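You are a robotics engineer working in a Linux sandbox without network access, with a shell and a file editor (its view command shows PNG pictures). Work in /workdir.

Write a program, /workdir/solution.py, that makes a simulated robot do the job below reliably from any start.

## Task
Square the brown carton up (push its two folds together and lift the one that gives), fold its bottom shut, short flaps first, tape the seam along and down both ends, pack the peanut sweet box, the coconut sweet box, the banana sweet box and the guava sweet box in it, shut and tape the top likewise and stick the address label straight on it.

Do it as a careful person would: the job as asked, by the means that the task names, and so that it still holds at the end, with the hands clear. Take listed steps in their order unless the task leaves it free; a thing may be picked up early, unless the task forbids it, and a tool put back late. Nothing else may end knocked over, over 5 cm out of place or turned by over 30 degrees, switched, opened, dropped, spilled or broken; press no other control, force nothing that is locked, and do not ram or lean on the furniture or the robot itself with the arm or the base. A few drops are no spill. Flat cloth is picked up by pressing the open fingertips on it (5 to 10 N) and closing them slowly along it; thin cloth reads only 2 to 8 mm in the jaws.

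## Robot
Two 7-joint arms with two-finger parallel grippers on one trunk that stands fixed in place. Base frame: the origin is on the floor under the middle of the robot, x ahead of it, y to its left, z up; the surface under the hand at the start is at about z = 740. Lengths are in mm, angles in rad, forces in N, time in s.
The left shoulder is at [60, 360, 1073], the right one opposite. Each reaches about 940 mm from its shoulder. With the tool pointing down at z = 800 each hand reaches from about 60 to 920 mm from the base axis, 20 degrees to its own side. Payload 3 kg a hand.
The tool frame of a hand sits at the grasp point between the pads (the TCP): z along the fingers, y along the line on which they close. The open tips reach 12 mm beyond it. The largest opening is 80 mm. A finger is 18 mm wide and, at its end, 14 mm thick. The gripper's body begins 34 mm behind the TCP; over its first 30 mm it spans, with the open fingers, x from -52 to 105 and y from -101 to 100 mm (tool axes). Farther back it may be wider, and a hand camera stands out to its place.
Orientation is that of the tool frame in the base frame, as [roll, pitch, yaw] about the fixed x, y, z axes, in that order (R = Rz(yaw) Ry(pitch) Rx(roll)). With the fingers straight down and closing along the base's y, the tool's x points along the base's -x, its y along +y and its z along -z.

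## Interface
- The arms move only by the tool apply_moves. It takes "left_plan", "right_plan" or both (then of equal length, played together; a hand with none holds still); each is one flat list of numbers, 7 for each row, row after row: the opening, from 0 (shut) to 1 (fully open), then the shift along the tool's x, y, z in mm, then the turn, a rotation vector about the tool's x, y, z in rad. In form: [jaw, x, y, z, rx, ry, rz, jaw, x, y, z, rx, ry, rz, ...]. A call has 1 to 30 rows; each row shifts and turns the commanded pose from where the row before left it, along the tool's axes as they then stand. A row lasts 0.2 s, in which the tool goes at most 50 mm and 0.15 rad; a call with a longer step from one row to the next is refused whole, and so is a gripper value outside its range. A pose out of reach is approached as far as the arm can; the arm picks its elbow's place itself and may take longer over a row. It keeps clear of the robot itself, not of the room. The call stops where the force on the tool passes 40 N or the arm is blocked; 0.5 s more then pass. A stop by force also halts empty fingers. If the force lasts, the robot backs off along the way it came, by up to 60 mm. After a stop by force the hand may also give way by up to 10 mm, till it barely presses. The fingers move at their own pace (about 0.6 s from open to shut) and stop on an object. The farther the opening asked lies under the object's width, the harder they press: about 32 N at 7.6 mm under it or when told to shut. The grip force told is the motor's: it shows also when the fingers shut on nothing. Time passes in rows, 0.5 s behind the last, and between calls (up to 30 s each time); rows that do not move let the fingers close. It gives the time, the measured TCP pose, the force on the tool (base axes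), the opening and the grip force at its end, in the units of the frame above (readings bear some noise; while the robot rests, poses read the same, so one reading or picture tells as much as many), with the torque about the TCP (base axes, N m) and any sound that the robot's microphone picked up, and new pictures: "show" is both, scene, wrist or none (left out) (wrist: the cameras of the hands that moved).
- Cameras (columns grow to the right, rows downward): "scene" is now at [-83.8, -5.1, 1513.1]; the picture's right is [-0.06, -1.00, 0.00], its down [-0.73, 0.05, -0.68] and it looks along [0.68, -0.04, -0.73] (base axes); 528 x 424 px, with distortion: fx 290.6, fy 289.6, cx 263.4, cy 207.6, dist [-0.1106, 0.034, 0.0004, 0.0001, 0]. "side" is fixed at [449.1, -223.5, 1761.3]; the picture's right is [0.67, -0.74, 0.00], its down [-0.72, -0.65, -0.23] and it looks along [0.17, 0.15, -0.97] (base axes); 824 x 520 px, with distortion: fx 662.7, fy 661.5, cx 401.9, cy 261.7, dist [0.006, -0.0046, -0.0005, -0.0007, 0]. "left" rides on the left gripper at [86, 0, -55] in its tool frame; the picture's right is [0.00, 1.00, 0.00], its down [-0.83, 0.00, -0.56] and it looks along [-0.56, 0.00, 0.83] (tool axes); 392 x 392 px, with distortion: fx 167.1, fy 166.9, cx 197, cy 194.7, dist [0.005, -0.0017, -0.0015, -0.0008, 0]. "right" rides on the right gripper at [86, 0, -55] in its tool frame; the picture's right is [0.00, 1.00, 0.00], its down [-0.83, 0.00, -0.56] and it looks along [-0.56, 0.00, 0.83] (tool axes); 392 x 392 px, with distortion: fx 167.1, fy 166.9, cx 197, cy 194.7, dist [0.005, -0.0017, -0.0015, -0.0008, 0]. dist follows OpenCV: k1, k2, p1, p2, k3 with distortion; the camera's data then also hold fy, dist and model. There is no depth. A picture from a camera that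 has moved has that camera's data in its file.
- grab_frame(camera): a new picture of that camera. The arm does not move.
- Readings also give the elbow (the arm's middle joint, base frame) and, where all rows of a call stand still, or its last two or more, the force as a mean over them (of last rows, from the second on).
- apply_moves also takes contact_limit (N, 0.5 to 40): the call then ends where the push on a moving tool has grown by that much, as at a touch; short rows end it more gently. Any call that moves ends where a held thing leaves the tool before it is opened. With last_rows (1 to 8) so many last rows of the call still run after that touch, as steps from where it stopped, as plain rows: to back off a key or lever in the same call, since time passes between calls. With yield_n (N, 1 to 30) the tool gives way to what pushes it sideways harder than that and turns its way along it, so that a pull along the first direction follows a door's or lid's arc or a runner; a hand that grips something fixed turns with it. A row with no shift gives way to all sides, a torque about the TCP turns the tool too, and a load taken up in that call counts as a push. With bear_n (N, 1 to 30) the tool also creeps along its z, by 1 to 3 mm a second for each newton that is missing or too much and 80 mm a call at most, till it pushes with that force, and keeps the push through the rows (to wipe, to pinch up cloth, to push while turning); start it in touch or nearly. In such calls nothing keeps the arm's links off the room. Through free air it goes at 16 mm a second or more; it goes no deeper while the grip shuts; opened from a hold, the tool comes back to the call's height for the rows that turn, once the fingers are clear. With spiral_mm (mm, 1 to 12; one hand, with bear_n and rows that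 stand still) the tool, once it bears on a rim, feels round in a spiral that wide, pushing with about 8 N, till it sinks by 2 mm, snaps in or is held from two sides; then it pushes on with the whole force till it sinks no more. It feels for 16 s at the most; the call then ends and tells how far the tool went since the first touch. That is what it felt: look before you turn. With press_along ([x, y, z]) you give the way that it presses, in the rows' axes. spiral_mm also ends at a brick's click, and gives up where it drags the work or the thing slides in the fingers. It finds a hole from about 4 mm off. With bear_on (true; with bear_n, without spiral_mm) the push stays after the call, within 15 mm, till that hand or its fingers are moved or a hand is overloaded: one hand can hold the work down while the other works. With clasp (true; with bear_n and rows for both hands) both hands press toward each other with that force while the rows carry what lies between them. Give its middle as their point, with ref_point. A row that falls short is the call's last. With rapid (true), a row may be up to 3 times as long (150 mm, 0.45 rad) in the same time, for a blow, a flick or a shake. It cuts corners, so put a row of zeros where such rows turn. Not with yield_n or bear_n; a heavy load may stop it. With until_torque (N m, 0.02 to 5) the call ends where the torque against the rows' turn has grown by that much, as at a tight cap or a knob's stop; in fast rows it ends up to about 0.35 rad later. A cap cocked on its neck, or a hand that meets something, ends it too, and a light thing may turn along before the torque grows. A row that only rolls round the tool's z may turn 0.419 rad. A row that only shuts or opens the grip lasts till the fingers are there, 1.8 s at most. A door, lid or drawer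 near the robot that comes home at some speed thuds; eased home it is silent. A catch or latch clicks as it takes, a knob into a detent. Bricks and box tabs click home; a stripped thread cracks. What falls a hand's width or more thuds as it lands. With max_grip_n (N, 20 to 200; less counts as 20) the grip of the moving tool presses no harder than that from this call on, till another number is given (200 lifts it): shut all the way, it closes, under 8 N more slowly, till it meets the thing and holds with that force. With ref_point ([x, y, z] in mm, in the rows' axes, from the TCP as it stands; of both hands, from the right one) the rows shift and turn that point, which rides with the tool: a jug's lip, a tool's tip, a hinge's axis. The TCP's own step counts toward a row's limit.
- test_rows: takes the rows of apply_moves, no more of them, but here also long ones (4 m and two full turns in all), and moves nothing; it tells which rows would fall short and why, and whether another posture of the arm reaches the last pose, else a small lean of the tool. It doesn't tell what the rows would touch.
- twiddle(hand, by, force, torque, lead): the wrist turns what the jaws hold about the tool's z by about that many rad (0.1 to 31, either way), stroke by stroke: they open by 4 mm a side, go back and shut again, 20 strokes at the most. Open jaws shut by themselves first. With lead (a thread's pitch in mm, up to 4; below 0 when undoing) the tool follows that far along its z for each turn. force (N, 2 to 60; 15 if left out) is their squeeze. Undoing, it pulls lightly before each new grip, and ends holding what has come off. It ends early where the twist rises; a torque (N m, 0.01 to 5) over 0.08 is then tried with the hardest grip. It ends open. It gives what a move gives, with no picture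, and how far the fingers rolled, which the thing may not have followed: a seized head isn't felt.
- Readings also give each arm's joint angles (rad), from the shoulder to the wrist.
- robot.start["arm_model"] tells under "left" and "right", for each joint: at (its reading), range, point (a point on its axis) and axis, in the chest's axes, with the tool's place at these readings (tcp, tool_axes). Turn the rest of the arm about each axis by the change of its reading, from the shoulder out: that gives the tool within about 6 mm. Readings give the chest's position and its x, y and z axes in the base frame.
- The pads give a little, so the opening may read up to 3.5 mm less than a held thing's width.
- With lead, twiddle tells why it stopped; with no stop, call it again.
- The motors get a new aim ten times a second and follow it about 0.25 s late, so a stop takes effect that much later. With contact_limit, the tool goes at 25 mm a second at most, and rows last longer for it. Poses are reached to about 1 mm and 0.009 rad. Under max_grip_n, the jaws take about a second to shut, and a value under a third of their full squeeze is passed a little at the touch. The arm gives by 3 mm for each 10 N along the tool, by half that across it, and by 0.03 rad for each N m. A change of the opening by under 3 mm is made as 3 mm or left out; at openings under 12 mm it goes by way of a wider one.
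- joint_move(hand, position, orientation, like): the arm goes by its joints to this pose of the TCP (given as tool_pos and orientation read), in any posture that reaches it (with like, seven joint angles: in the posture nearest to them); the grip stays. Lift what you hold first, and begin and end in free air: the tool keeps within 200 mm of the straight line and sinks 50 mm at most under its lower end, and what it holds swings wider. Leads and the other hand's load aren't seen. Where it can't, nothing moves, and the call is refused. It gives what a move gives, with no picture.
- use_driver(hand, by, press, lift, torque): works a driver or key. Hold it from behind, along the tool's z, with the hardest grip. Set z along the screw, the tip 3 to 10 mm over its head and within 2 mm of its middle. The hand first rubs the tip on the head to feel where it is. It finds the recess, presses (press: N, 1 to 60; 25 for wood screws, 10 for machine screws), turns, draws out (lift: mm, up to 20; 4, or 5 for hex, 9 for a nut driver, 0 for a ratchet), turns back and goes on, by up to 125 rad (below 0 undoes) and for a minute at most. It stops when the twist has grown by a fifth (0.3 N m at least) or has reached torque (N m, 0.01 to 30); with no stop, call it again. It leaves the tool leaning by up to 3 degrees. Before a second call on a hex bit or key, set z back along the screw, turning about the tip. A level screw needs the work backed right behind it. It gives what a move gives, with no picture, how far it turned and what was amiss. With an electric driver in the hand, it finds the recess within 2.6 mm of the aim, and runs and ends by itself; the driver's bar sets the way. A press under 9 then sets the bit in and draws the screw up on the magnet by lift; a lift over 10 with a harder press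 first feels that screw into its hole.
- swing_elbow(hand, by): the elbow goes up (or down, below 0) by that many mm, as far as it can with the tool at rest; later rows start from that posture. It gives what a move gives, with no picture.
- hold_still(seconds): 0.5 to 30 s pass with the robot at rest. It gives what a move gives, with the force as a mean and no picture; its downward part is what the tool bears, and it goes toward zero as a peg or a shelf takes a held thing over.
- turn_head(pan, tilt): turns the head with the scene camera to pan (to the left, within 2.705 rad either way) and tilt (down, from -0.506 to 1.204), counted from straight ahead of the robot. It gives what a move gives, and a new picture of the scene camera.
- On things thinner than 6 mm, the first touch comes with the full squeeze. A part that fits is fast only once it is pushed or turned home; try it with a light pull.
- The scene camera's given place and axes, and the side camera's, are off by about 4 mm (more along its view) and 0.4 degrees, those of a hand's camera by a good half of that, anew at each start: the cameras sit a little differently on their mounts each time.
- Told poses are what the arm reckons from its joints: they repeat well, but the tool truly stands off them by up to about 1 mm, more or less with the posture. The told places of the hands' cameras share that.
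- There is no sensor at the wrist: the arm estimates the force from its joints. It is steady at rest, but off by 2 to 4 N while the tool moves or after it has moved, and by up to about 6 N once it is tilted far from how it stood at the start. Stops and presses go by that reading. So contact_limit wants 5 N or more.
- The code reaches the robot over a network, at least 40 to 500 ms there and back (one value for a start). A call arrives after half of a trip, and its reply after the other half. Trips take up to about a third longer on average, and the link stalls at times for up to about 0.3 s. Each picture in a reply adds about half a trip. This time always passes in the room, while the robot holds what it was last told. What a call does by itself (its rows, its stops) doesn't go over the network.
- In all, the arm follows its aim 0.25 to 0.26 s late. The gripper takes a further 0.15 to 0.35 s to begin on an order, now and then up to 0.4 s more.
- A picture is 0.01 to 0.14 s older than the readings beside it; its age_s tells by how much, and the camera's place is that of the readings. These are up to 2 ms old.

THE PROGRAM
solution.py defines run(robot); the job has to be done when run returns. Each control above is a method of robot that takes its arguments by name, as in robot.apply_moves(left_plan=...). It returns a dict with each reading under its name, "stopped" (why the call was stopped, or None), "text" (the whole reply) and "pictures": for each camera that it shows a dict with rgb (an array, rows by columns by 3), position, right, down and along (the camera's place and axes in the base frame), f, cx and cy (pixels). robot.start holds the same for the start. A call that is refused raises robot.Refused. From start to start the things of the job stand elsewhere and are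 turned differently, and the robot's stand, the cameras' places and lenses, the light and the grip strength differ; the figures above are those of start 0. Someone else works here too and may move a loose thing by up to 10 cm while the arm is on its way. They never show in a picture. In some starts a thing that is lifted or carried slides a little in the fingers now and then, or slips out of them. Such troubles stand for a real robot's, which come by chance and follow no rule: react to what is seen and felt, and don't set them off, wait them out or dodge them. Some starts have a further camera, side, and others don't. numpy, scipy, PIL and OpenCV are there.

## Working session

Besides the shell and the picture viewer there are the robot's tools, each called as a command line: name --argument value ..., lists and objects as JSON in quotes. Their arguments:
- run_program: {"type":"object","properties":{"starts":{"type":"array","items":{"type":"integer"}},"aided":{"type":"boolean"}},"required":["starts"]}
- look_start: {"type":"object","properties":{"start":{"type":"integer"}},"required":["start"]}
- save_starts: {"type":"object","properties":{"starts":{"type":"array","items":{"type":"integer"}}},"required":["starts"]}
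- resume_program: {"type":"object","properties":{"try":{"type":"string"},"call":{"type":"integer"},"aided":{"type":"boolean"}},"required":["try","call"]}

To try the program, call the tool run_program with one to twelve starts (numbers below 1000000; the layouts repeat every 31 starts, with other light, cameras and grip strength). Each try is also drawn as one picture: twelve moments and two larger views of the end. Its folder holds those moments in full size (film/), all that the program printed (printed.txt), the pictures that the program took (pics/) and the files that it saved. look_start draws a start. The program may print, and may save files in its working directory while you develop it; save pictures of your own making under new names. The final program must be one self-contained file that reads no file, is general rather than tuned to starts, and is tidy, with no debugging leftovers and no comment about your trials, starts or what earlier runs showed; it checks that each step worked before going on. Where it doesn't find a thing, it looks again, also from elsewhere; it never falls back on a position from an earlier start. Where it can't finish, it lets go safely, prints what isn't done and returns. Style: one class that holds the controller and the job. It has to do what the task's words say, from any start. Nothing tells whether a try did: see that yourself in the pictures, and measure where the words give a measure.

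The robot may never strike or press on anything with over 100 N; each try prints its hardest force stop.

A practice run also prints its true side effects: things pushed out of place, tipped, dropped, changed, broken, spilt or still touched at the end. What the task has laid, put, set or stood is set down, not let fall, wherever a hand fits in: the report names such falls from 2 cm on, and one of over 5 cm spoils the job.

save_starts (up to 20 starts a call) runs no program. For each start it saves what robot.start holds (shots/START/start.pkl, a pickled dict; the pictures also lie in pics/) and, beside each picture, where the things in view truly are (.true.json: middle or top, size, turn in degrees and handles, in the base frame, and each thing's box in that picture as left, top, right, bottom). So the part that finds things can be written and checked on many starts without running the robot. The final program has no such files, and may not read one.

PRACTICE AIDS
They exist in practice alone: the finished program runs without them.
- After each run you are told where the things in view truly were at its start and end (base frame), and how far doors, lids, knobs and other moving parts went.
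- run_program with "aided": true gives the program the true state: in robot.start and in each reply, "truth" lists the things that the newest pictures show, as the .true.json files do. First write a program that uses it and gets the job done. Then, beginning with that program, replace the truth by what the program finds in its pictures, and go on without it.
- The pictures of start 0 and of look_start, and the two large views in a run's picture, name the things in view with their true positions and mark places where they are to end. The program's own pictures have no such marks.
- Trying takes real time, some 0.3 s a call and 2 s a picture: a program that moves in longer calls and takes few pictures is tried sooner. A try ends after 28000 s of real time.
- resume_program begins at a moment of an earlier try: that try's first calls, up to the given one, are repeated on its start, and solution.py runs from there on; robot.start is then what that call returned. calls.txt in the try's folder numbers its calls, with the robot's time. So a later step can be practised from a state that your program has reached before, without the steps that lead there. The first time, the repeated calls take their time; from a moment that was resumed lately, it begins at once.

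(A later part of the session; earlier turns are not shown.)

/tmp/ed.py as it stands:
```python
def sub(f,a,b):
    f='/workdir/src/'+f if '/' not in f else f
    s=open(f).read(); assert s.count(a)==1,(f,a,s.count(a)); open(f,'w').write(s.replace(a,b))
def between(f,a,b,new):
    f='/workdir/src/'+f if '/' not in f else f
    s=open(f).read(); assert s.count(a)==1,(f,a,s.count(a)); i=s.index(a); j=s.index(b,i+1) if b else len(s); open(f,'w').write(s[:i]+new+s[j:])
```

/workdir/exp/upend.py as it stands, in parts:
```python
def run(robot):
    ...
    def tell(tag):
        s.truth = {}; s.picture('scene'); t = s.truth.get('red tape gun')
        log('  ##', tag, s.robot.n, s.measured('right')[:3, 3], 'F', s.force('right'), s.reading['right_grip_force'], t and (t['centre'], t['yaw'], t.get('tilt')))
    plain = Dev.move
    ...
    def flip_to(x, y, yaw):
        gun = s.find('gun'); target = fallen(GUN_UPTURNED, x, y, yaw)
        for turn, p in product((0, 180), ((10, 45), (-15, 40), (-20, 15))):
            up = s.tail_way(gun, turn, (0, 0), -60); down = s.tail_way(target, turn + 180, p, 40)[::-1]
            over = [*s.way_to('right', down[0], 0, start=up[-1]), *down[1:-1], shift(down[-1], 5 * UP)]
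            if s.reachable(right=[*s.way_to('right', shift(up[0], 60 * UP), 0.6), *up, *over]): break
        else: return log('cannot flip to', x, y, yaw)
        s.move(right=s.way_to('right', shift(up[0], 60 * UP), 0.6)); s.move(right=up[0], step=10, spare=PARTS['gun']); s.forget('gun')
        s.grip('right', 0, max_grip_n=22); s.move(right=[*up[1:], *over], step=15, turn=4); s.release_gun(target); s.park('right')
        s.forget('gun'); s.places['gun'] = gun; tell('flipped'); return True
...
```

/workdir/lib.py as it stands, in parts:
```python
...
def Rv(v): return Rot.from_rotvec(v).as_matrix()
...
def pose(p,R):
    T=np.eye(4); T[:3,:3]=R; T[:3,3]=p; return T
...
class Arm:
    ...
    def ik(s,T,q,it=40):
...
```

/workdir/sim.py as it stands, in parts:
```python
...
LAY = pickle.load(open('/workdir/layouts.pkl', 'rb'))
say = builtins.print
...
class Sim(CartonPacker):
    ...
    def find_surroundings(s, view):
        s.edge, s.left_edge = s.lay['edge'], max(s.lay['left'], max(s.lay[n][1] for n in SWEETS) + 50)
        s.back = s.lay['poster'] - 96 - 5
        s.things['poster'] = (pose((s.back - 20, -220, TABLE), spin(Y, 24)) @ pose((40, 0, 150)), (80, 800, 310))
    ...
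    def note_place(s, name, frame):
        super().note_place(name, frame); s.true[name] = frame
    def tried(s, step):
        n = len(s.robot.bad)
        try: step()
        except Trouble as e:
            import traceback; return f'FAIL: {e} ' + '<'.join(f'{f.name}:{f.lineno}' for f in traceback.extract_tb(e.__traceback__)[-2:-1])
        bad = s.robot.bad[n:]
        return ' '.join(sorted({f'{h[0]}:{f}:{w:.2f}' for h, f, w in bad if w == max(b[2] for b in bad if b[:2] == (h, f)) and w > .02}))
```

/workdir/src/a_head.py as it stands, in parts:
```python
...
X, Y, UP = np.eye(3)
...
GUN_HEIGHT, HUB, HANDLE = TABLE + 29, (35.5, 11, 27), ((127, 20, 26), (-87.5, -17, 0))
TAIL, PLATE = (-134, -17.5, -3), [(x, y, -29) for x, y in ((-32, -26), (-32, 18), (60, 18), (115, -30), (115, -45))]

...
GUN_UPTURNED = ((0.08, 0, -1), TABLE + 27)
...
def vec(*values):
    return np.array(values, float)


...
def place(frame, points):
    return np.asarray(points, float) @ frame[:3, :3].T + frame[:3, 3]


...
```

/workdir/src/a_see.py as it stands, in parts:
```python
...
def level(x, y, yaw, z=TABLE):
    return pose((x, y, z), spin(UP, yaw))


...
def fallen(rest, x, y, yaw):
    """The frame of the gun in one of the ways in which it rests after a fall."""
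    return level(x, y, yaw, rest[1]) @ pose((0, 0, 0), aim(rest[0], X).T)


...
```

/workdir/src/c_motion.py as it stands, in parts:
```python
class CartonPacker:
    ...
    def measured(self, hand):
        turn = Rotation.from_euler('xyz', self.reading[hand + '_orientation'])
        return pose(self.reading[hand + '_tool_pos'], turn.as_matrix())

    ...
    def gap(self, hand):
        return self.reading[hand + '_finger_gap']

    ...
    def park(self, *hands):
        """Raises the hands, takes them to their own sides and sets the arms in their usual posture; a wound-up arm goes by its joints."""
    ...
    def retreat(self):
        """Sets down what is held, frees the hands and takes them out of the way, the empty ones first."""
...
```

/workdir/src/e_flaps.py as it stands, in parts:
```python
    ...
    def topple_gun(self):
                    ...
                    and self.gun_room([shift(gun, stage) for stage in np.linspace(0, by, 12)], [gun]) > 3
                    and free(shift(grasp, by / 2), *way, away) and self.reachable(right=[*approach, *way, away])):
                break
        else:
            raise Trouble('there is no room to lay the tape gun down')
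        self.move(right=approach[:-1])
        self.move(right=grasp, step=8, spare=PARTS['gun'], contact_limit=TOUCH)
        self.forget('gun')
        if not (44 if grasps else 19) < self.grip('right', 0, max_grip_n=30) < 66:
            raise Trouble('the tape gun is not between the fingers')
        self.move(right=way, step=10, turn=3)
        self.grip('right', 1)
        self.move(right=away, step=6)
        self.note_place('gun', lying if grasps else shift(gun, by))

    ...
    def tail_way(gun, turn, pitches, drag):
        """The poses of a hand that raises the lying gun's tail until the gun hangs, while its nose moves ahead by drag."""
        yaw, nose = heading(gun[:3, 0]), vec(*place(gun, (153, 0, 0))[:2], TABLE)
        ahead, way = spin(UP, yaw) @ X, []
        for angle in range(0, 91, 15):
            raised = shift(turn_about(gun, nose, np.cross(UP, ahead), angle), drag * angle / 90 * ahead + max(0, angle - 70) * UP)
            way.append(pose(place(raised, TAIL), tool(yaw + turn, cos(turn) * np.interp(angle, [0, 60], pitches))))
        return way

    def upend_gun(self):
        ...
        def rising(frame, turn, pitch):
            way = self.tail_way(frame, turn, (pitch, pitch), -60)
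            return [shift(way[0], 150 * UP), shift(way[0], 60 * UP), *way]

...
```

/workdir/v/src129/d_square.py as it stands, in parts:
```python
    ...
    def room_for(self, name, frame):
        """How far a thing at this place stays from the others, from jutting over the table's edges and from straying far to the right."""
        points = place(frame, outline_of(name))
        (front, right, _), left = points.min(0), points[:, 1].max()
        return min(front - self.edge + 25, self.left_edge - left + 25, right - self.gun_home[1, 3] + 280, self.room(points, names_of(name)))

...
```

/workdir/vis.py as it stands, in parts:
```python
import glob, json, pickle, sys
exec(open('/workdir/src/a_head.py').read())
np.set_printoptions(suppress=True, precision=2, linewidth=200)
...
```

```bash
cd /workdir && python3 - <<'E'
exec(open('/tmp/ed.py').read())
sub('src/e_flaps.py','self.tail_way(frame, turn, (pitch, pitch), -60)','self.tail_way(frame, turn, (pitch, pitch), -150)')
sub('exp/upend.py','s.tail_way(gun, turn, (0, 0), -60)','s.tail_way(gun, turn, (0, 0), -150)')
E
cat > /tmp/u4.py <<'E'
exec(open('sim.py').read())
import lib, collections
class M(Mock):
    def test_rows(s, **k):
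        for h in s.q:
            if h+'_plan' in k:
                T,q=s.T[h],s.q[h]
                for r in np.reshape(k[h+'_plan'],(-1,7)):
                    n=int(max(np.linalg.norm(r[1:4])/90,np.linalg.norm(r[4:])/.35))+1
                    for i in range(n):
                        q,e=kin.ARM[h].ik(T@lib.pose(r[1:4]*(i+1)/n,lib.Rv(r[4:]*(i+1)/n)),q)
                        if e>.02: return {'text':'fall short'}
                    T=T@lib.pose(r[1:4],lib.Rv(r[4:]))
        return {'text':'ok'}
class S(Sim):
    def fit_fallen(s,views,rest,starts): return 1,s.true['gun']
    def drag(s,hand,name,way,*a): s.did.append('pull'); super().drag(hand,name,way,*a); s.true[name]=way[-1]; s.places[name]=way[-1]
    def upend_gun(s): t=time.time(); super().upend_gun(); s.did.append('upend %.0fs'%(time.time()-t))
    def slide_gun(s,g): s.did.append('slide'); super().slide_gun(g)
    def grip(s,hand,jaw,**k): super().grip(hand,jaw,**k); return 22
rng=np.random.default_rng(int(sys.argv[1])); t0=time.time()
cases=[(6,(627,-118),(742,-470,166)),(24,(550,-131),(405,-402,100)),(18,(583,-178),(850,-500,153))] if sys.argv[1]=='0' else []
while time.time()-t0<float(sys.argv[2]):
    if cases: n,c,g=cases.pop(0)
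    else:
        n=int(rng.integers(31)); e=LAY[n]['edge']; c=(max(560,e+85),-rng.uniform(120,220)); g=(rng.uniform(e+80,e+380),c[1]-rng.uniform(160,450),rng.uniform(-180,180))
    s=S(LAY[n]); s.robot=M(verbose=False); s.did=[]; s.find_surroundings(None); s.gun_home=s.true['gun']; s.centre=vec(*c,866); s.flaps=[50]*4; s.loose=[]
    G=fallen(GUN_UPTURNED,*g); s.things['carton']=(level(*c,0),(225,165,440))
    if s.room_for('gun',G)<-5 or place(G,(0,0,0))[0]<s.edge+50: continue
    s.note_place('gun',G); s.park('left','right')
    r=s.tried(partial(s.return_gun,(120,40)))
    say(n,np.int32(c),np.int32(g),s.did,r[:90],flush=True)
E
timeout 200 python3 /tmp/u4.py 0 100 > /tmp/ua.txt 2>&1 & timeout 200 python3 /tmp/u4.py 1 100 > /tmp/ub.txt 2>&1; wait; cat /tmp/ua.txt /tmp/ub.txt | cut -c1-170
```

```text
6 [ 627 -118] [ 742 -470  166] ['upend 0s'] 
24 [ 550 -131] [ 405 -402  100] ['upend 0s'] 
26 [ 560 -146] [ 330 -311  112] ['upend 0s'] 
19 [ 585 -211] [ 761 -582   15] ['upend 1s'] 
28 [ 583 -192] [ 630 -603   14] ['upend 0s'] 
9 [ 639 -184] [ 818 -455  178] ['pull', 'upend 3s', 'upend 0s', 'slide'] 
24 [ 560 -188] [ 527 -548  -39] ['upend 0s'] 
30 [ 560 -133] [ 694 -445  -68] ['upend 0s'] 
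15 [ 560 -152] [ 704 -410  -39] ['pull', 'upend 2s', 'upend 0s'] 
27 [ 587 -198] [ 653 -612 -158] ['upend 0s'] 
20 [ 560 -135] [ 667 -525  -96] ['upend 0s'] 
10 [ 560 -125] [ 599 -342 -147] ['pull', 'upend 2s', 'upend 0s'] 
19 [ 585 -149] [ 781 -367  159] ['upend 0s'] 
12 [ 560 -215] [ 681 -498   43] ['upend 0s'] 
13 [ 560 -219] [ 806 -512   92] ['pull', 'upend 1s', 'upend 0s', 'slide'] 
12 [ 560 -172] [ 767 -453   84] ['upend 0s'] 
15 [ 560 -191] [ 805 -384   82] ['upend 0s'] 
11 [ 560 -167] [ 601 -560  152] ['upend 0s'] 
25 [ 560 -146] [ 641 -435  155] ['upend 0s'] 
1 [ 585 -121] [ 807 -430  154] ['pull', 'upend 1s', 'upend 0s'] 
2 [ 579 -216] [ 742 -451  -92] ['pull', 'upend 1s', 'upend 0s'] 
6 [ 643 -142] [ 675 -386   31] ['upend 0s'] 
27 [ 587 -175] [ 824 -497  -76] ['upend 0s'] 
14 [ 585 -201] [ 767 -639  -47] ['upend 0s'] 
12 [ 560 -175] [ 710 -581 -127] ['upend 0s'] 
8 [ 585 -147] [ 790 -581 -134] ['pull', 'upend 2s', 'upend 0s'] 
9 [ 639 -217] [ 866 -467  -82] ['pull', 'upend 3s', 'upend 0s', 'slide'] 
15 [ 560 -206] [ 790 -514  -56] ['pull', 'upend 1s', 'upend 0s'] 
17 [ 583 -151] [ 632 -566  112] ['upend 0s'] 
19 [ 585 -144] [ 622 -499   77] ['upend 0s'] 
26 [ 560 -136] [ 436 -560   22] ['upend 0s'] 
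22 [ 560 -139] [ 633 -451 -147] ['upend 0s'] 
30 [ 560 -139] [ 651 -474  166] ['pull', 'upend 1s', 'upend 0s'] 
2 [ 579 -169] [ 797 -381  -40] ['pull', 'upend 1s', 'upend 1s', 'slide'] 
20 [ 560 -169] [ 581 -525  -65] ['upend 0s'] 
19 [ 585 -191] [ 718 -498  104] ['upend 0s'] 
6 [ 643 -177] [ 697 -572   -4] ['upend 1s', 'slide'] 
2 [ 579 -218] [ 628 -658  108] ['upend 0s'] 
20 [ 560 -201] [ 712 -551  148] ['upend 0s'] 
14 [ 585 -126] [ 830 -397  -62] ['pull', 'upend 2s', 'upend 0s'] 
21 [ 560 -198] [ 631 -480  135] ['upend 0s'] 
30 [ 560 -128] [ 690 -517  107] ['upend 0s'] 
21 [ 560 -199] [ 553 -464  -29] ['pull', 'upend 1s', 'upend 0s'] 
13 [ 560 -205] [ 563 -569  115] ['upend 0s', 'slide'] 
23 [ 581 -218] [ 829 -501  172] ['pull', 'upend 2s', 'upend 0s'] 
20 [ 560 -170] [ 758 -595   -8] ['upend 1s'] 
30 [ 560 -206] [ 688 -451   96] ['upend 0s'] 
18 [ 581 -129] [ 693 -310   -8] ['pull', 'upend 2s', 'upend 0s'] 
17 [ 583 -162] [ 705 -492 -135] ['upend 0s'] 
8 [ 585 -188] [ 827 -608   29] ['upend 1s', 'slide'] 
28 [ 583 -124] [ 791 -449  117] ['upend 0s'] 
24 [ 560 -201] [ 631 -462 -118] ['pull', 'upend 2s', 'upend 0s'] 
16 [ 560 -159] [ 757 -446   31] ['upend 0s', 'slide'] 
23 [ 581 -192] [ 660 -407  130] ['upend 0s'] 
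3 [ 587 -176] [ 727 -597 -149] [] FAIL: there is no room to turn the tape gun over upend_gun:18
5 [ 560 -152] [ 578 -508  -49] ['upend 0s'] 
12 [ 560 -184] [ 715 -365  -91] ['pull', 'upend 2s', 'upend 0s'] 
22 [ 560 -177] [ 594 -625  152] ['upend 0s'] 
2 [ 579 -178] [ 782 -378  -67] ['pull', 'upend 3s', 'upend 0s'] 
4 [ 560 -191] [ 802 -450  -93] ['upend 0s'] 
26 [ 560 -178] [ 460 -412 -153] [] FAIL: there is no room to turn the tape gun over upend_gun:18
25 [ 560 -121] [ 653 -337  171] ['upend 0s'] 
3 [ 587 -184] [ 799 -368  -53] ['pull', 'upend 2s', 'upend 1s'] 
1 [ 585 -202] [ 784 -605   92] ['upend 0s'] 
14 [ 585 -189] [ 853 -587 -115] ['pull', 'upend 2s', 'upend 0s'] 
16 [ 560 -128] [ 659 -403 -107] ['upend 0s', 'slide'] 
16 [ 560 -146] [ 781 -356   31] ['upend 0s', 'slide'] 
20 [ 560 -203] [ 765 -621   47] ['upend 0s'] 
5 [ 560 -177] [ 686 -532   93] ['upend 0s'] 
5 [ 560 -130] [ 713 -411   41] ['upend 1s'] 
23 [ 581 -178] [ 795 -489  -13] ['upend 1s'] 
21 [ 560 -148] [ 554 -510   70] ['upend 0s'] 
5 [ 560 -217] [ 727 -531  122] ['upend 0s'] 
6 [ 643 -168] [ 780 -403 -123] ['upend 0s', 'slide'] 
14 [ 585 -204] [ 783 -471   27] ['upend 1s', 'slide'] 
22 [ 560 -176] [ 756 -448 -120] ['pull', 'upend 1s', 'upend 0s'] 
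27 [ 587 -198] [ 764 -414 -137] ['upend 0s'] 
15 [ 560 -139] [ 546 -523  115] ['upend 0s'] 
24 [ 560 -149] [ 415 -414   27] [] FAIL: there is no room to turn the tape gun over upend_gun:18
12 [ 560 -172] [ 638 -517   63] ['upend 0s'] 
18 [ 581 -158] [ 763 -490  -57] ['upend 0s'] 
17 [ 583 -150] [ 741 -487   39] ['upend 0s'] 
27 [ 587 -176] [ 877 -460  123] ['pull', 'upend 2s', 'upend 0s'] 
11 [ 560 -128] [ 794 -561  -85] ['upend 0s'] 
16 [ 560 -168] [ 586 -610  143] ['upend 0s'] 
0 [ 560 -216] [ 717 -525  119] ['upend 0s'] 
6 [ 643 -144] [ 918 -432   98] ['pull', 'upend 2s', 'upend 0s'] 
20 [ 560 -170] [ 587 -415   26] ['upend 0s'] 
5 [ 560 -121] [ 656 -502   41] ['upend 1s'] 
4 [ 560 -152] [ 747 -452  179] ['upend 0s'] 
28 [ 583 -203] [ 655 -407 -108] ['pull', 'upend 1s', 'upend 0s'] 
1 [ 585 -151] [ 732 -483   80] ['upend 0s'] 
26 [ 560 -134] [ 402 -506   24] ['upend 0s'] 
30 [ 560 -164] [ 599 -413  -96] ['pull', 'upend 1s', 'upend 0s'] 
27 [ 587 -185] [ 661 -595  -82] ['upend 0s'] 
17 [ 583 -176] [ 766 -596 -118] ['upend 0s'] 
13 [ 560 -161] [ 637 -498   59] ['upend 0s', 'slide'] 
28 [ 583 -186] [ 603 -514   84] ['upend 0s'] 
24 [ 560 -212] [ 473 -632  -14] ['upend 0s'] 
9 [ 639 -168] [ 846 -420  140] ['pull', 'upend 2s', 'upend 0s', 'slide'] 
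14 [ 585 -215] [ 623 -650  -67] ['upend 0s'] 
15 [ 560 -162] [ 774 -441   17] ['upend 0s'] 
2 [ 579 -195] [ 735 -450  103] ['upend 0s'] 
0 [ 560 -150] [ 672 -349  -34] ['pull', 'upend 2s', 'upend 0s'] 
28 [ 583 -146] [ 803 -387   -5] ['upend 1s'] 
8 [ 585 -182] [ 813 -520  150] ['pull', 'upend 2s', 'upend 0s'] 
1 [ 585 -205] [ 757 -440  122] ['upend 0s'] 
18 [ 581 -171] [ 801 -373  115] ['upend 0s'] 
15 [ 560 -188] [ 762 -403  108] ['upend 0s'] 
11 [ 560 -128] [ 788 -537  135] ['pull', 'upend 1s', 'upend 0s'] 
27 [ 587 -211] [ 830 -628   57] ['pull', 'upend 1s', 'upend 0s', 'slide'] 
8 [ 585 -196] [ 643 -597 -157] ['upend 0s'] 
7 [ 560 -202] [ 525 -471  -65] ['pull', 'upend 2s', 'upend 0s'] 
21 [ 560 -162] [ 517 -505  -43] ['upend 0s'] 
0 [ 560 -185] [ 665 -596   47] ['upend 0s'] 
22 [ 560 -201] [ 578 -518 -109] ['upend 0s'] 
2 [ 579 -186] [ 710 -516  122] ['upend 0s'] 
13 [ 560 -192] [ 631 -482  -47] ['upend 0s', 'slide'] 
4 [ 560 -140] [ 617 -391  -67] ['pull', 'upend 1s', 'upend 0s'] 
3 [ 587 -177] [ 873 -562  104] ['pull', 'upend 2s', 'upend 0s'] 
23 [ 581 -127] [ 722 -349 -132] ['upend 0s'] 
28 [ 583 -198] [ 666 -581    9] ['upend 0s'] 
15 [ 560 -134] [ 815 -411  -73] ['upend 0s'] 
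19 [ 585 -132] [ 800 -346  -38] ['pull', 'upend 1s', 'upend 0s'] 
26 [ 560 -143] [ 570 -416  170] ['pull', 'upend 1s', 'upend 0s'] 
0 [ 560 -189] [ 692 -438  -37] ['pull', 'upend 2s', 'upend 0s'] 
19 [ 585 -214] [ 640 -660   92] ['upend 0s'] 
25 [ 560 -184] [ 594 -454    1] ['upend 0s'] 
11 [ 560 -121] [ 680 -563  -77] ['upend 0s'] 
15 [ 560 -164] [ 588 -586 -173] ['upend 0s'] 
23 [ 581 -150] [ 875 -386  125] ['pull', 'upend 2s', 'upend 0s'] 
6 [ 643 -200] [ 827 -465   93] ['upend 0s'] 
18 [ 581 -122] [ 710 -390   -8] ['upend 0s'] 
24 [ 560 -142] [ 500 -414  104] ['upend 0s'] 
3 [ 587 -180] [ 840 -552   36] ['upend 1s', 'slide'] 
7 [ 560 -198] [ 551 -380  166] ['upend 0s'] 
8 [ 585 -174] [ 812 -487   40] ['upend 1s', 'slide'] 
17 [ 583 -138] [ 780 -464 -122] ['upend 0s'] 
1 [ 585 -215] [ 626 -523 -128] ['upend 0s'] 
22 [ 560 -139] [ 637 -429  164] ['upend 0s'] 
8 [ 585 -199] [ 781 -604  157] ['pull', 'upend 3s', 'upend 0s'] 
29 [ 635 -122] [ 665 -386 -146] ['upend 0s'] 
28 [ 583 -146] [ 657 -389 -144] ['upend 0s'] 
18 [ 581 -194] [ 771 -529 -167] ['pull', 'upend 1s', 'upend 0s'] 
0 [ 560 -188] [ 582 -460 -172] ['upend 0s'] 
13 [ 560 -128] [ 586 -408  -13] ['upend 0s', 'slide'] 
30 [ 560 -158] [ 579 -572  -29] ['upend 0s'] 
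4 [ 560 -166] [ 559 -509   41] [] FAIL: out of reach: fall short upend_gun:1344
3 [ 587 -123] [ 824 -511  149] ['pull', 'upend 2s', 'upend 0s'] 
1 [ 585 -189] [ 629 -356 -156] ['upend 0s'] 
20 [ 560 -216] [ 725 -651  -54] ['upend 1s'] 
30 [ 560 -126] [ 527 -366   18] ['upend 0s'] 
23 [ 581 -175] [ 725 -458   27] ['upend 0s'] 
29 [ 635 -176] [ 816 -408  -36] ['pull', 'upend 2s', 'upend 1s'] 
25 [ 560 -184] [ 655 -363 -161] ['upend 0s'] 
8 [ 585 -125] [ 772 -299 -155] ['pull', 'upend 1s', 'upend 0s'] 
11 [ 560 -127] [ 613 -455  109] ['upend 0s'] 
6 [ 643 -148] [ 885 -524 -134] ['pull', 'upend 3s', 'upend 0s', 'slide'] 
8 [ 585 -200] [ 829 -412   45] ['upend 1s', 'slide'] 
12 [ 560 -144] [ 680 -455   -7] ['upend 0s'] 
6 [ 643 -174] [ 701 -559  -79] ['upend 1s', 'slide'] 
29 [ 635 -171] [ 721 -382   -5] ['pull', 'upend 1s', 'upend 0s'] 
28 [ 583 -157] [ 764 -462 -166] [] FAIL: there is no room to turn the tape gun over upend_gun:18
15 [ 560 -125] [ 774 -520  152] ['pull', 'upend 1s', 'upend 0s'] 
25 [ 560 -186] [ 528 -474  -21] ['upend 0s'] 
3 [ 587 -158] [ 784 -377  -52] ['pull', 'upend 2s', 'upend 0s'] 
19 [ 585 -174] [ 708 -369  167] ['upend 0s'] 
1 [ 585 -203] [ 687 -637  112] ['upend 0s'] 
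21 [ 560 -217] [ 545 -516  -41] ['upend 0s'] 
9 [ 639 -145] [ 664 -443   50] ['upend 0s', 'slide'] 
19 [ 585 -158] [ 876 -436  -72] ['pull', 'upend 2s', 'upend 0s'] 
2 [ 579 -166] [ 655 -409  160] ['upend 0s'] 
21 [ 560 -152] [ 648 -428  -53] ['pull', 'upend 2s', 'upend 0s'] 
6 [ 643 -217] [ 689 -555 -166] ['upend 0s'] 
17 [ 583 -140] [ 875 -511  132] ['pull', 'upend 2s', 'upend 0s'] 
2 [ 579 -124] [ 778 -412  -30] ['upend 1s', 'slide'] 
16 [ 560 -150] [ 686 -386  -39] ['pull', 'upend 2s', 'upend 0s'] 
21 [ 560 -173] [ 533 -413  -28] ['pull', 'upend 1s', 'upend 0s'] 
0 [ 560 -200] [ 728 -523  133] ['upend 0s'] 
14 [ 585 -139] [ 611 -413 -130] ['upend 0s', 'slide'] 
17 [ 583 -162] [ 853 -570 -100] ['pull', 'upend 2s', 'upend 0s'] 
7 [ 560 -211] [ 523 -591  -67] ['upend 0s'] 
5 [ 560 -156] [ 692 -584 -179] ['pull', 'upend 1s', 'upend 0s'] 
25 [ 560 -192] [ 598 -435  166] ['upend 0s'] 
5 [ 560 -146] [ 740 -586   94] ['upend 0s'] 
18 [ 581 -192] [ 817 -430   45] ['upend 1s'] 
21 [ 560 -200] [ 752 -622  145] ['pull', 'upend 2s', 'upend 0s'] 
21 [ 560 -157] [ 622 -576  -29] ['upend 0s'] 
3 [ 587 -146] [ 587 -390  101] ['upend 0s'] 
9 [ 639 -136] [ 727 -450  -49] ['upend 0s', 'slide'] 
0 [ 560 -208] [ 598 -531  100] ['upend 0s'] 
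1 [ 585 -207] [ 620 -596   63] ['upend 0s'] 
9 [ 639 -151] [ 710 -527  -50] ['upend 1s', 'slide'] 
2 [ 579 -128] [ 685 -383   78] ['upend 0s'] 
```

```bash
cd /workdir; ./mk exp/upend.py 127_start359 dropa
```

```text
try 127_start359 call 590 ['590 1022.6 s apply_moves\n']
```

resume_program --try "127_start359" --call 590 --aided true

```text
start 359: the program crashed; ended at 1180 s after 90 calls; force stops 0; side effects: none; picture: runs/132_start359/film.png
truly, at the start (base frame, mm): brown carton middle [668.0, -228.0, 742.0], turned -99.0 degrees; peanut sweet box middle [759.0, 198.0, 759.0], turned -154.0 degrees; brown carton inside top [624.0, -221.0, 818.0], turned -99.0 degrees; coconut sweet box middle [548.0, 120.0, 757.0], turned -39.0 degrees; banana sweet box middle [626.0, 13.0, 755.0], turned 144.0 degrees; guava sweet box middle [549.0, 215.0, 758.0], turned -170.0 degrees; address label middle [813.0, 60.0, 815.0], turned -90.0 degrees; brown carton back bottom flap middle [556.0, -362.0, 751.0], turned to 0.0 degrees (shut 90.0, open 0.0); brown carton back wall middle [644.0, -376.0, 751.0], turned to 178.0 degrees (shut 90.0, open 0.0); brown carton front bottom flap middle [580.0, -214.0, 742.0], turned to 0.0 degrees (shut 90.0, open 0.0); brown carton left bottom flap middle [589.0, -185.0, 748.0], turned to 0.0 degrees (shut 90.0, open 0.0); brown carton left wall middle [673.0, -198.0, 748.0], turned to 2.0 degrees (shut 90.0, open 0.0); brown carton back top flap middle [732.0, -390.0, 751.0], turned to 0.0 degrees (shut 90.0, open 0.0); brown carton front top flap middle [755.0, -242.0, 742.0], turned to 0.0 degrees (shut 90.0, open 0.0); brown carton left top flap middle [756.0, -212.0, 748.0], turned to 0.0 degrees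 (shut 90.0, open 0.0); red tape gun middle [714.0, -616.0, 769.0], turned 10.0 degrees
truly, at the end (base frame, mm): brown carton middle [566.0, -85.0, 866.0], turned -173.0 degrees; peanut sweet box middle [747.0, 223.0, 759.0], turned 91.0 degrees; brown carton inside top [576.0, -161.0, 911.0], turned -173.0 degrees; coconut sweet box middle [548.0, 120.0, 757.0], turned -39.0 degrees; banana sweet box middle [673.0, 75.0, 755.0], turned 135.0 degrees; guava sweet box middle [549.0, 215.0, 758.0], turned -170.0 degrees; address label middle [813.0, 60.0, 815.0], turned -90.0 degrees; brown carton front bottom flap middle [571.0, -122.0, 917.0], turned to 90.3 degrees (shut 90.0, open 0.0); brown carton right bottom flap middle [508.0, -169.0, 913.0], turned to 90.0 degrees (shut 90.0, open 0.0); red tape gun middle [580.0, -547.0, 769.0], turned -49.0 degrees; brown carton left bottom flap middle [644.0, -152.0, 913.0], turned to 90.0 degrees (shut 90.0, open 0.0); brown carton back bottom flap middle [580.0, -199.0, 917.0], turned to 90.3 degrees (shut 90.0, open 0.0); brown carton right wall middle [470.0, -174.0, 866.0], turned to 89.8 degrees (shut 90.0, open 0.0); brown carton left wall middle [682.0, -148.0, 866.0], turned to 89.8 degrees (shut 90.0, open 0.0); brown carton back wall middle [585.0, -237.0, 866.0], turned to 90.2 degrees (shut 90.0, open 0.0); brown carton front top flap middle [566.0, -85.0, 778.0], turned to 0.9 degrees (shut 90.0, open 0.0)
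truly, parts that move: brown carton back bottom flap turns from 90 (shut) to 0 (open) degrees: 0 at the start, 0 to 90.3 on the way, 90.3 at the end; brown carton back wall turns from 90 (shut) to 0 (open) degrees: 178 at the start, 90.2 to 178 on the way, 90.2 at the end; brown carton front bottom flap turns from 90 (shut) to 0 (open) degrees: 0 at the start, 0 to 90.3 on the way, 90.3 at the end; brown carton left bottom flap turns from 90 (shut) to 0 (open) degrees: 0 at the start, 0 to 90 on the way, 90 at the end; brown carton left wall turns from 90 (shut) to 0 (open) degrees: 2 at the start, 2 to 89.8 on the way, 89.8 at the end; brown carton back top flap turns from 90 (shut) to 0 (open) degrees: 0 at the start, 0 to 0.9 on the way, 0.9 at the end; brown carton front top flap turns from 90 (shut) to 0 (open) degrees: 0 at the start, 0 to 0.9 on the way, 0.9 at the end; brown carton left top flap turns from 90 (shut) to 0 (open) degrees: 0 at the start, 0 to 0 on the way, -0 at the end
Traceback (most recent call last):
  File "solution.py", line 1979, in run
    if not flip_to(*goal): continue
           ~~~~~~~^^^^^^^
  File "solution.py", line 1973, in flip_to
    s.grip('right', 0, max_grip_n=22); s.move(right=[*up[1:], *over], step=15, turn=4); s.release_gun(target); s.park('right')
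                                       ~~~~~~^^^^^^^^^^^^^^^^^^^^^^^^^^^^^^^^^^^^^^^^^
  File "solution.py", line 1962, in move
    plain(self, right=f, **k); tell(f'way{i}')
    ~~~~~^^^^^^^^^^^^^^^^^^^^
  File "solution.py", line 1866, in move
    try: super().move(left, right, **k)
         ~~~~~~~~~~~~^^^^^^^^^^^^^^^^^^
  File "solution.py", line 514, in move
    raise Trouble(stopped)
<run_path>.Trouble: stopped in row 7 (right hand): the held thing left the tool; the commanded pose is now the measured one
```

```bash
cd /workdir; sed -n '/GOAL/,$p' runs/132_start359/out.txt | grep -v "fit_fallen.*recognise\|MOVED\|err \[.*th=" | cut -c1-150
```

```text
GOAL (680, -480, 100) 647
  #650 see gun True 0.88 [ 714.4 -620.9] 10.3 err [ 0.4 -2.9] 0.3
  ## way0 660 [ 576.1 -663.7  840. ] F [-0.1 -0.6 -4. ] 20.2 ([702.0, -623.0, 806.0], 10.0, 15)
  ## way1 663 [ 586.8 -661.9  906.7] F [ 1.7 -0.5 -4.1] 20.2 ([700.0, -624.0, 838.0], 10.0, 30)
  ## way2 666 [ 612.4 -657.3  962.7] F [-1.1 -1.8 -4.9] 20.5 ([704.0, -623.0, 864.0], 10.0, 45)
  ## way3 669 [ 650.  -650.7 1002.9] F [-0.3 -0.7 -5.1] 20.5 ([715.0, -621.0, 881.0], 10.0, 60)
  ## way4 672 [ 696.  -642.2 1029.6] F [ 0.  -1.1 -6.4] 20.4 ([735.0, -618.0, 894.0], 10.0, 72)
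  ## way5 675 [ 745.3 -633.  1047.5] F [ 0.7 -1.7 -5.4] 20.0 ([781.0, -609.0, 910.0], 10.0, 73)
  ## way6 678 [ 745.1 -633.3 1048. ] F [ 0.7 -1.6 -5.6] 20.3 ([781.0, -609.0, 911.0], 10.0, 73)
TROUBLE 680 flip_to:1973<run:1979 stopped in row 7 (right hand): the held thing left the tool
    left [ 509.1   29.3 1141.1] [0.597, -0.216, -0.017, 2.288, 0.562, 0.658, -1.016]
    right [ 713.3 -538.9 1047.3] [-0.326, 0.569, 0.037, 1.286, 0.094, 1.485, -0.093]
```

```bash
cd /workdir && python3 - <<'E'
exec(open('/tmp/ed.py').read())
sub('src/a_head.py','(-134, -17.5, -3)','(-120, -17.5, -3)')
sub('src/e_flaps.py','max(0, angle - 70) * UP','max(0, angle - 60) * UP')
sub('src/e_flaps.py','max_grip_n=22','max_grip_n=30')
sub('exp/upend.py','max_grip_n=22','max_grip_n=30')
sub('exp/upend.py',"t and (t['centre'], t['yaw'], t.get('tilt')))","s.gap('right'), t and (t['centre'], t['yaw'], t.get('tilt'), int(np.linalg.norm(t['centre'] - s.measured('right')[:3, 3]))))")
sub('exp/upend.py',"        if not flip_to(*goal): continue\n","        try:\n            if not flip_to(*goal): continue\n        except Trouble: s.retreat()\n")
E
./mk exp/upend.py 127_start359 dropa
```

```text
try 127_start359 call 590 ['590 1022.6 s apply_moves\n']
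```

resume_program --try "127_start359" --call 590 --aided true

```text
start 359: the program ran to its end; ended at 2297 s after 700 calls; force stops 1, the hardest at 46 N; side effects: none; picture: runs/133_start359/film.png
truly, at the start (base frame, mm): brown carton middle [668.0, -228.0, 742.0], turned -99.0 degrees; peanut sweet box middle [759.0, 198.0, 759.0], turned -154.0 degrees; brown carton inside top [624.0, -221.0, 818.0], turned -99.0 degrees; coconut sweet box middle [548.0, 120.0, 757.0], turned -39.0 degrees; banana sweet box middle [626.0, 13.0, 755.0], turned 144.0 degrees; guava sweet box middle [549.0, 215.0, 758.0], turned -170.0 degrees; address label middle [813.0, 60.0, 815.0], turned -90.0 degrees; brown carton back bottom flap middle [556.0, -362.0, 751.0], turned to 0.0 degrees (shut 90.0, open 0.0); brown carton back wall middle [644.0, -376.0, 751.0], turned to 178.0 degrees (shut 90.0, open 0.0); brown carton front bottom flap middle [580.0, -214.0, 742.0], turned to 0.0 degrees (shut 90.0, open 0.0); brown carton left bottom flap middle [589.0, -185.0, 748.0], turned to 0.0 degrees (shut 90.0, open 0.0); brown carton left wall middle [673.0, -198.0, 748.0], turned to 2.0 degrees (shut 90.0, open 0.0); brown carton back top flap middle [732.0, -390.0, 751.0], turned to 0.0 degrees (shut 90.0, open 0.0); brown carton front top flap middle [755.0, -242.0, 742.0], turned to 0.0 degrees (shut 90.0, open 0.0); brown carton left top flap middle [756.0, -212.0, 748.0], turned to 0.0 degrees (shut 90.0, open 0.0); red tape gun middle [714.0, -616.0, 769.0], turned 10.0 degrees
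truly, at the end (base frame, mm): brown carton middle [567.0, -85.0, 866.0], turned -173.0 degrees; peanut sweet box middle [747.0, 223.0, 759.0], turned 91.0 degrees; brown carton inside top [576.0, -161.0, 911.0], turned -173.0 degrees; coconut sweet box middle [548.0, 120.0, 757.0], turned -39.0 degrees; banana sweet box middle [673.0, 75.0, 755.0], turned 135.0 degrees; guava sweet box middle [549.0, 215.0, 758.0], turned -170.0 degrees; address label middle [813.0, 60.0, 815.0], turned -90.0 degrees; brown carton back wall middle [585.0, -237.0, 866.0], turned to 90.2 degrees (shut 90.0, open 0.0); brown carton back bottom flap middle [580.0, -200.0, 917.0], turned to 90.2 degrees (shut 90.0, open 0.0); brown carton right bottom flap middle [508.0, -169.0, 913.0], turned to 90.0 degrees (shut 90.0, open 0.0); brown carton right wall middle [470.0, -174.0, 866.0], turned to 89.8 degrees (shut 90.0, open 0.0); brown carton back top flap middle [585.0, -237.0, 778.0], turned to 0.2 degrees (shut 90.0, open 0.0); brown carton front bottom flap middle [571.0, -123.0, 917.0], turned to 90.3 degrees (shut 90.0, open 0.0); brown carton right top flap middle [470.0, -174.0, 782.0], turned to 0.0 degrees (shut 90.0, open 0.0); red tape gun middle [704.0, -349.0, 767.0], turned 4.0 degrees; brown carton left bottom flap middle [644.0, -153.0, 913.0], turned to 90.0 degrees (shut 90.0, open 0.0)
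truly, parts that move: brown carton back bottom flap turns from 90 (shut) to 0 (open) degrees: 0 at the start, 0 to 90.3 on the way, 90.2 at the end; brown carton back wall turns from 90 (shut) to 0 (open) degrees: 178 at the start, 90.2 to 178 on the way, 90.2 at the end; brown carton front bottom flap turns from 90 (shut) to 0 (open) degrees: 0 at the start, 0 to 90.3 on the way, 90.3 at the end; brown carton left bottom flap turns from 90 (shut) to 0 (open) degrees: 0 at the start, 0 to 90 on the way, 90 at the end; brown carton left wall turns from 90 (shut) to 0 (open) degrees: 2 at the start, 2 to 89.8 on the way, 89.8 at the end; brown carton back top flap turns from 90 (shut) to 0 (open) degrees: 0 at the start, 0 to 0.9 on the way, 0.2 at the end; brown carton front top flap turns from 90 (shut) to 0 (open) degrees: 0 at the start, 0 to 1.5 on the way, 1.4 at the end; brown carton left top flap turns from 90 (shut) to 0 (open) degrees: 0 at the start, 0 to 0 on the way, -0 at the end
(680, -480, 100) the tape gun is not between the fingers [ #1194 find:794 the gun cannot be seen clearly] [ #1231 look_at:756 stopped in row 8 (left hand): the force on the tool passed its limit at 46 ] [ #1271 topple_gun:1301 the tape gun is not between the fingers]
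```

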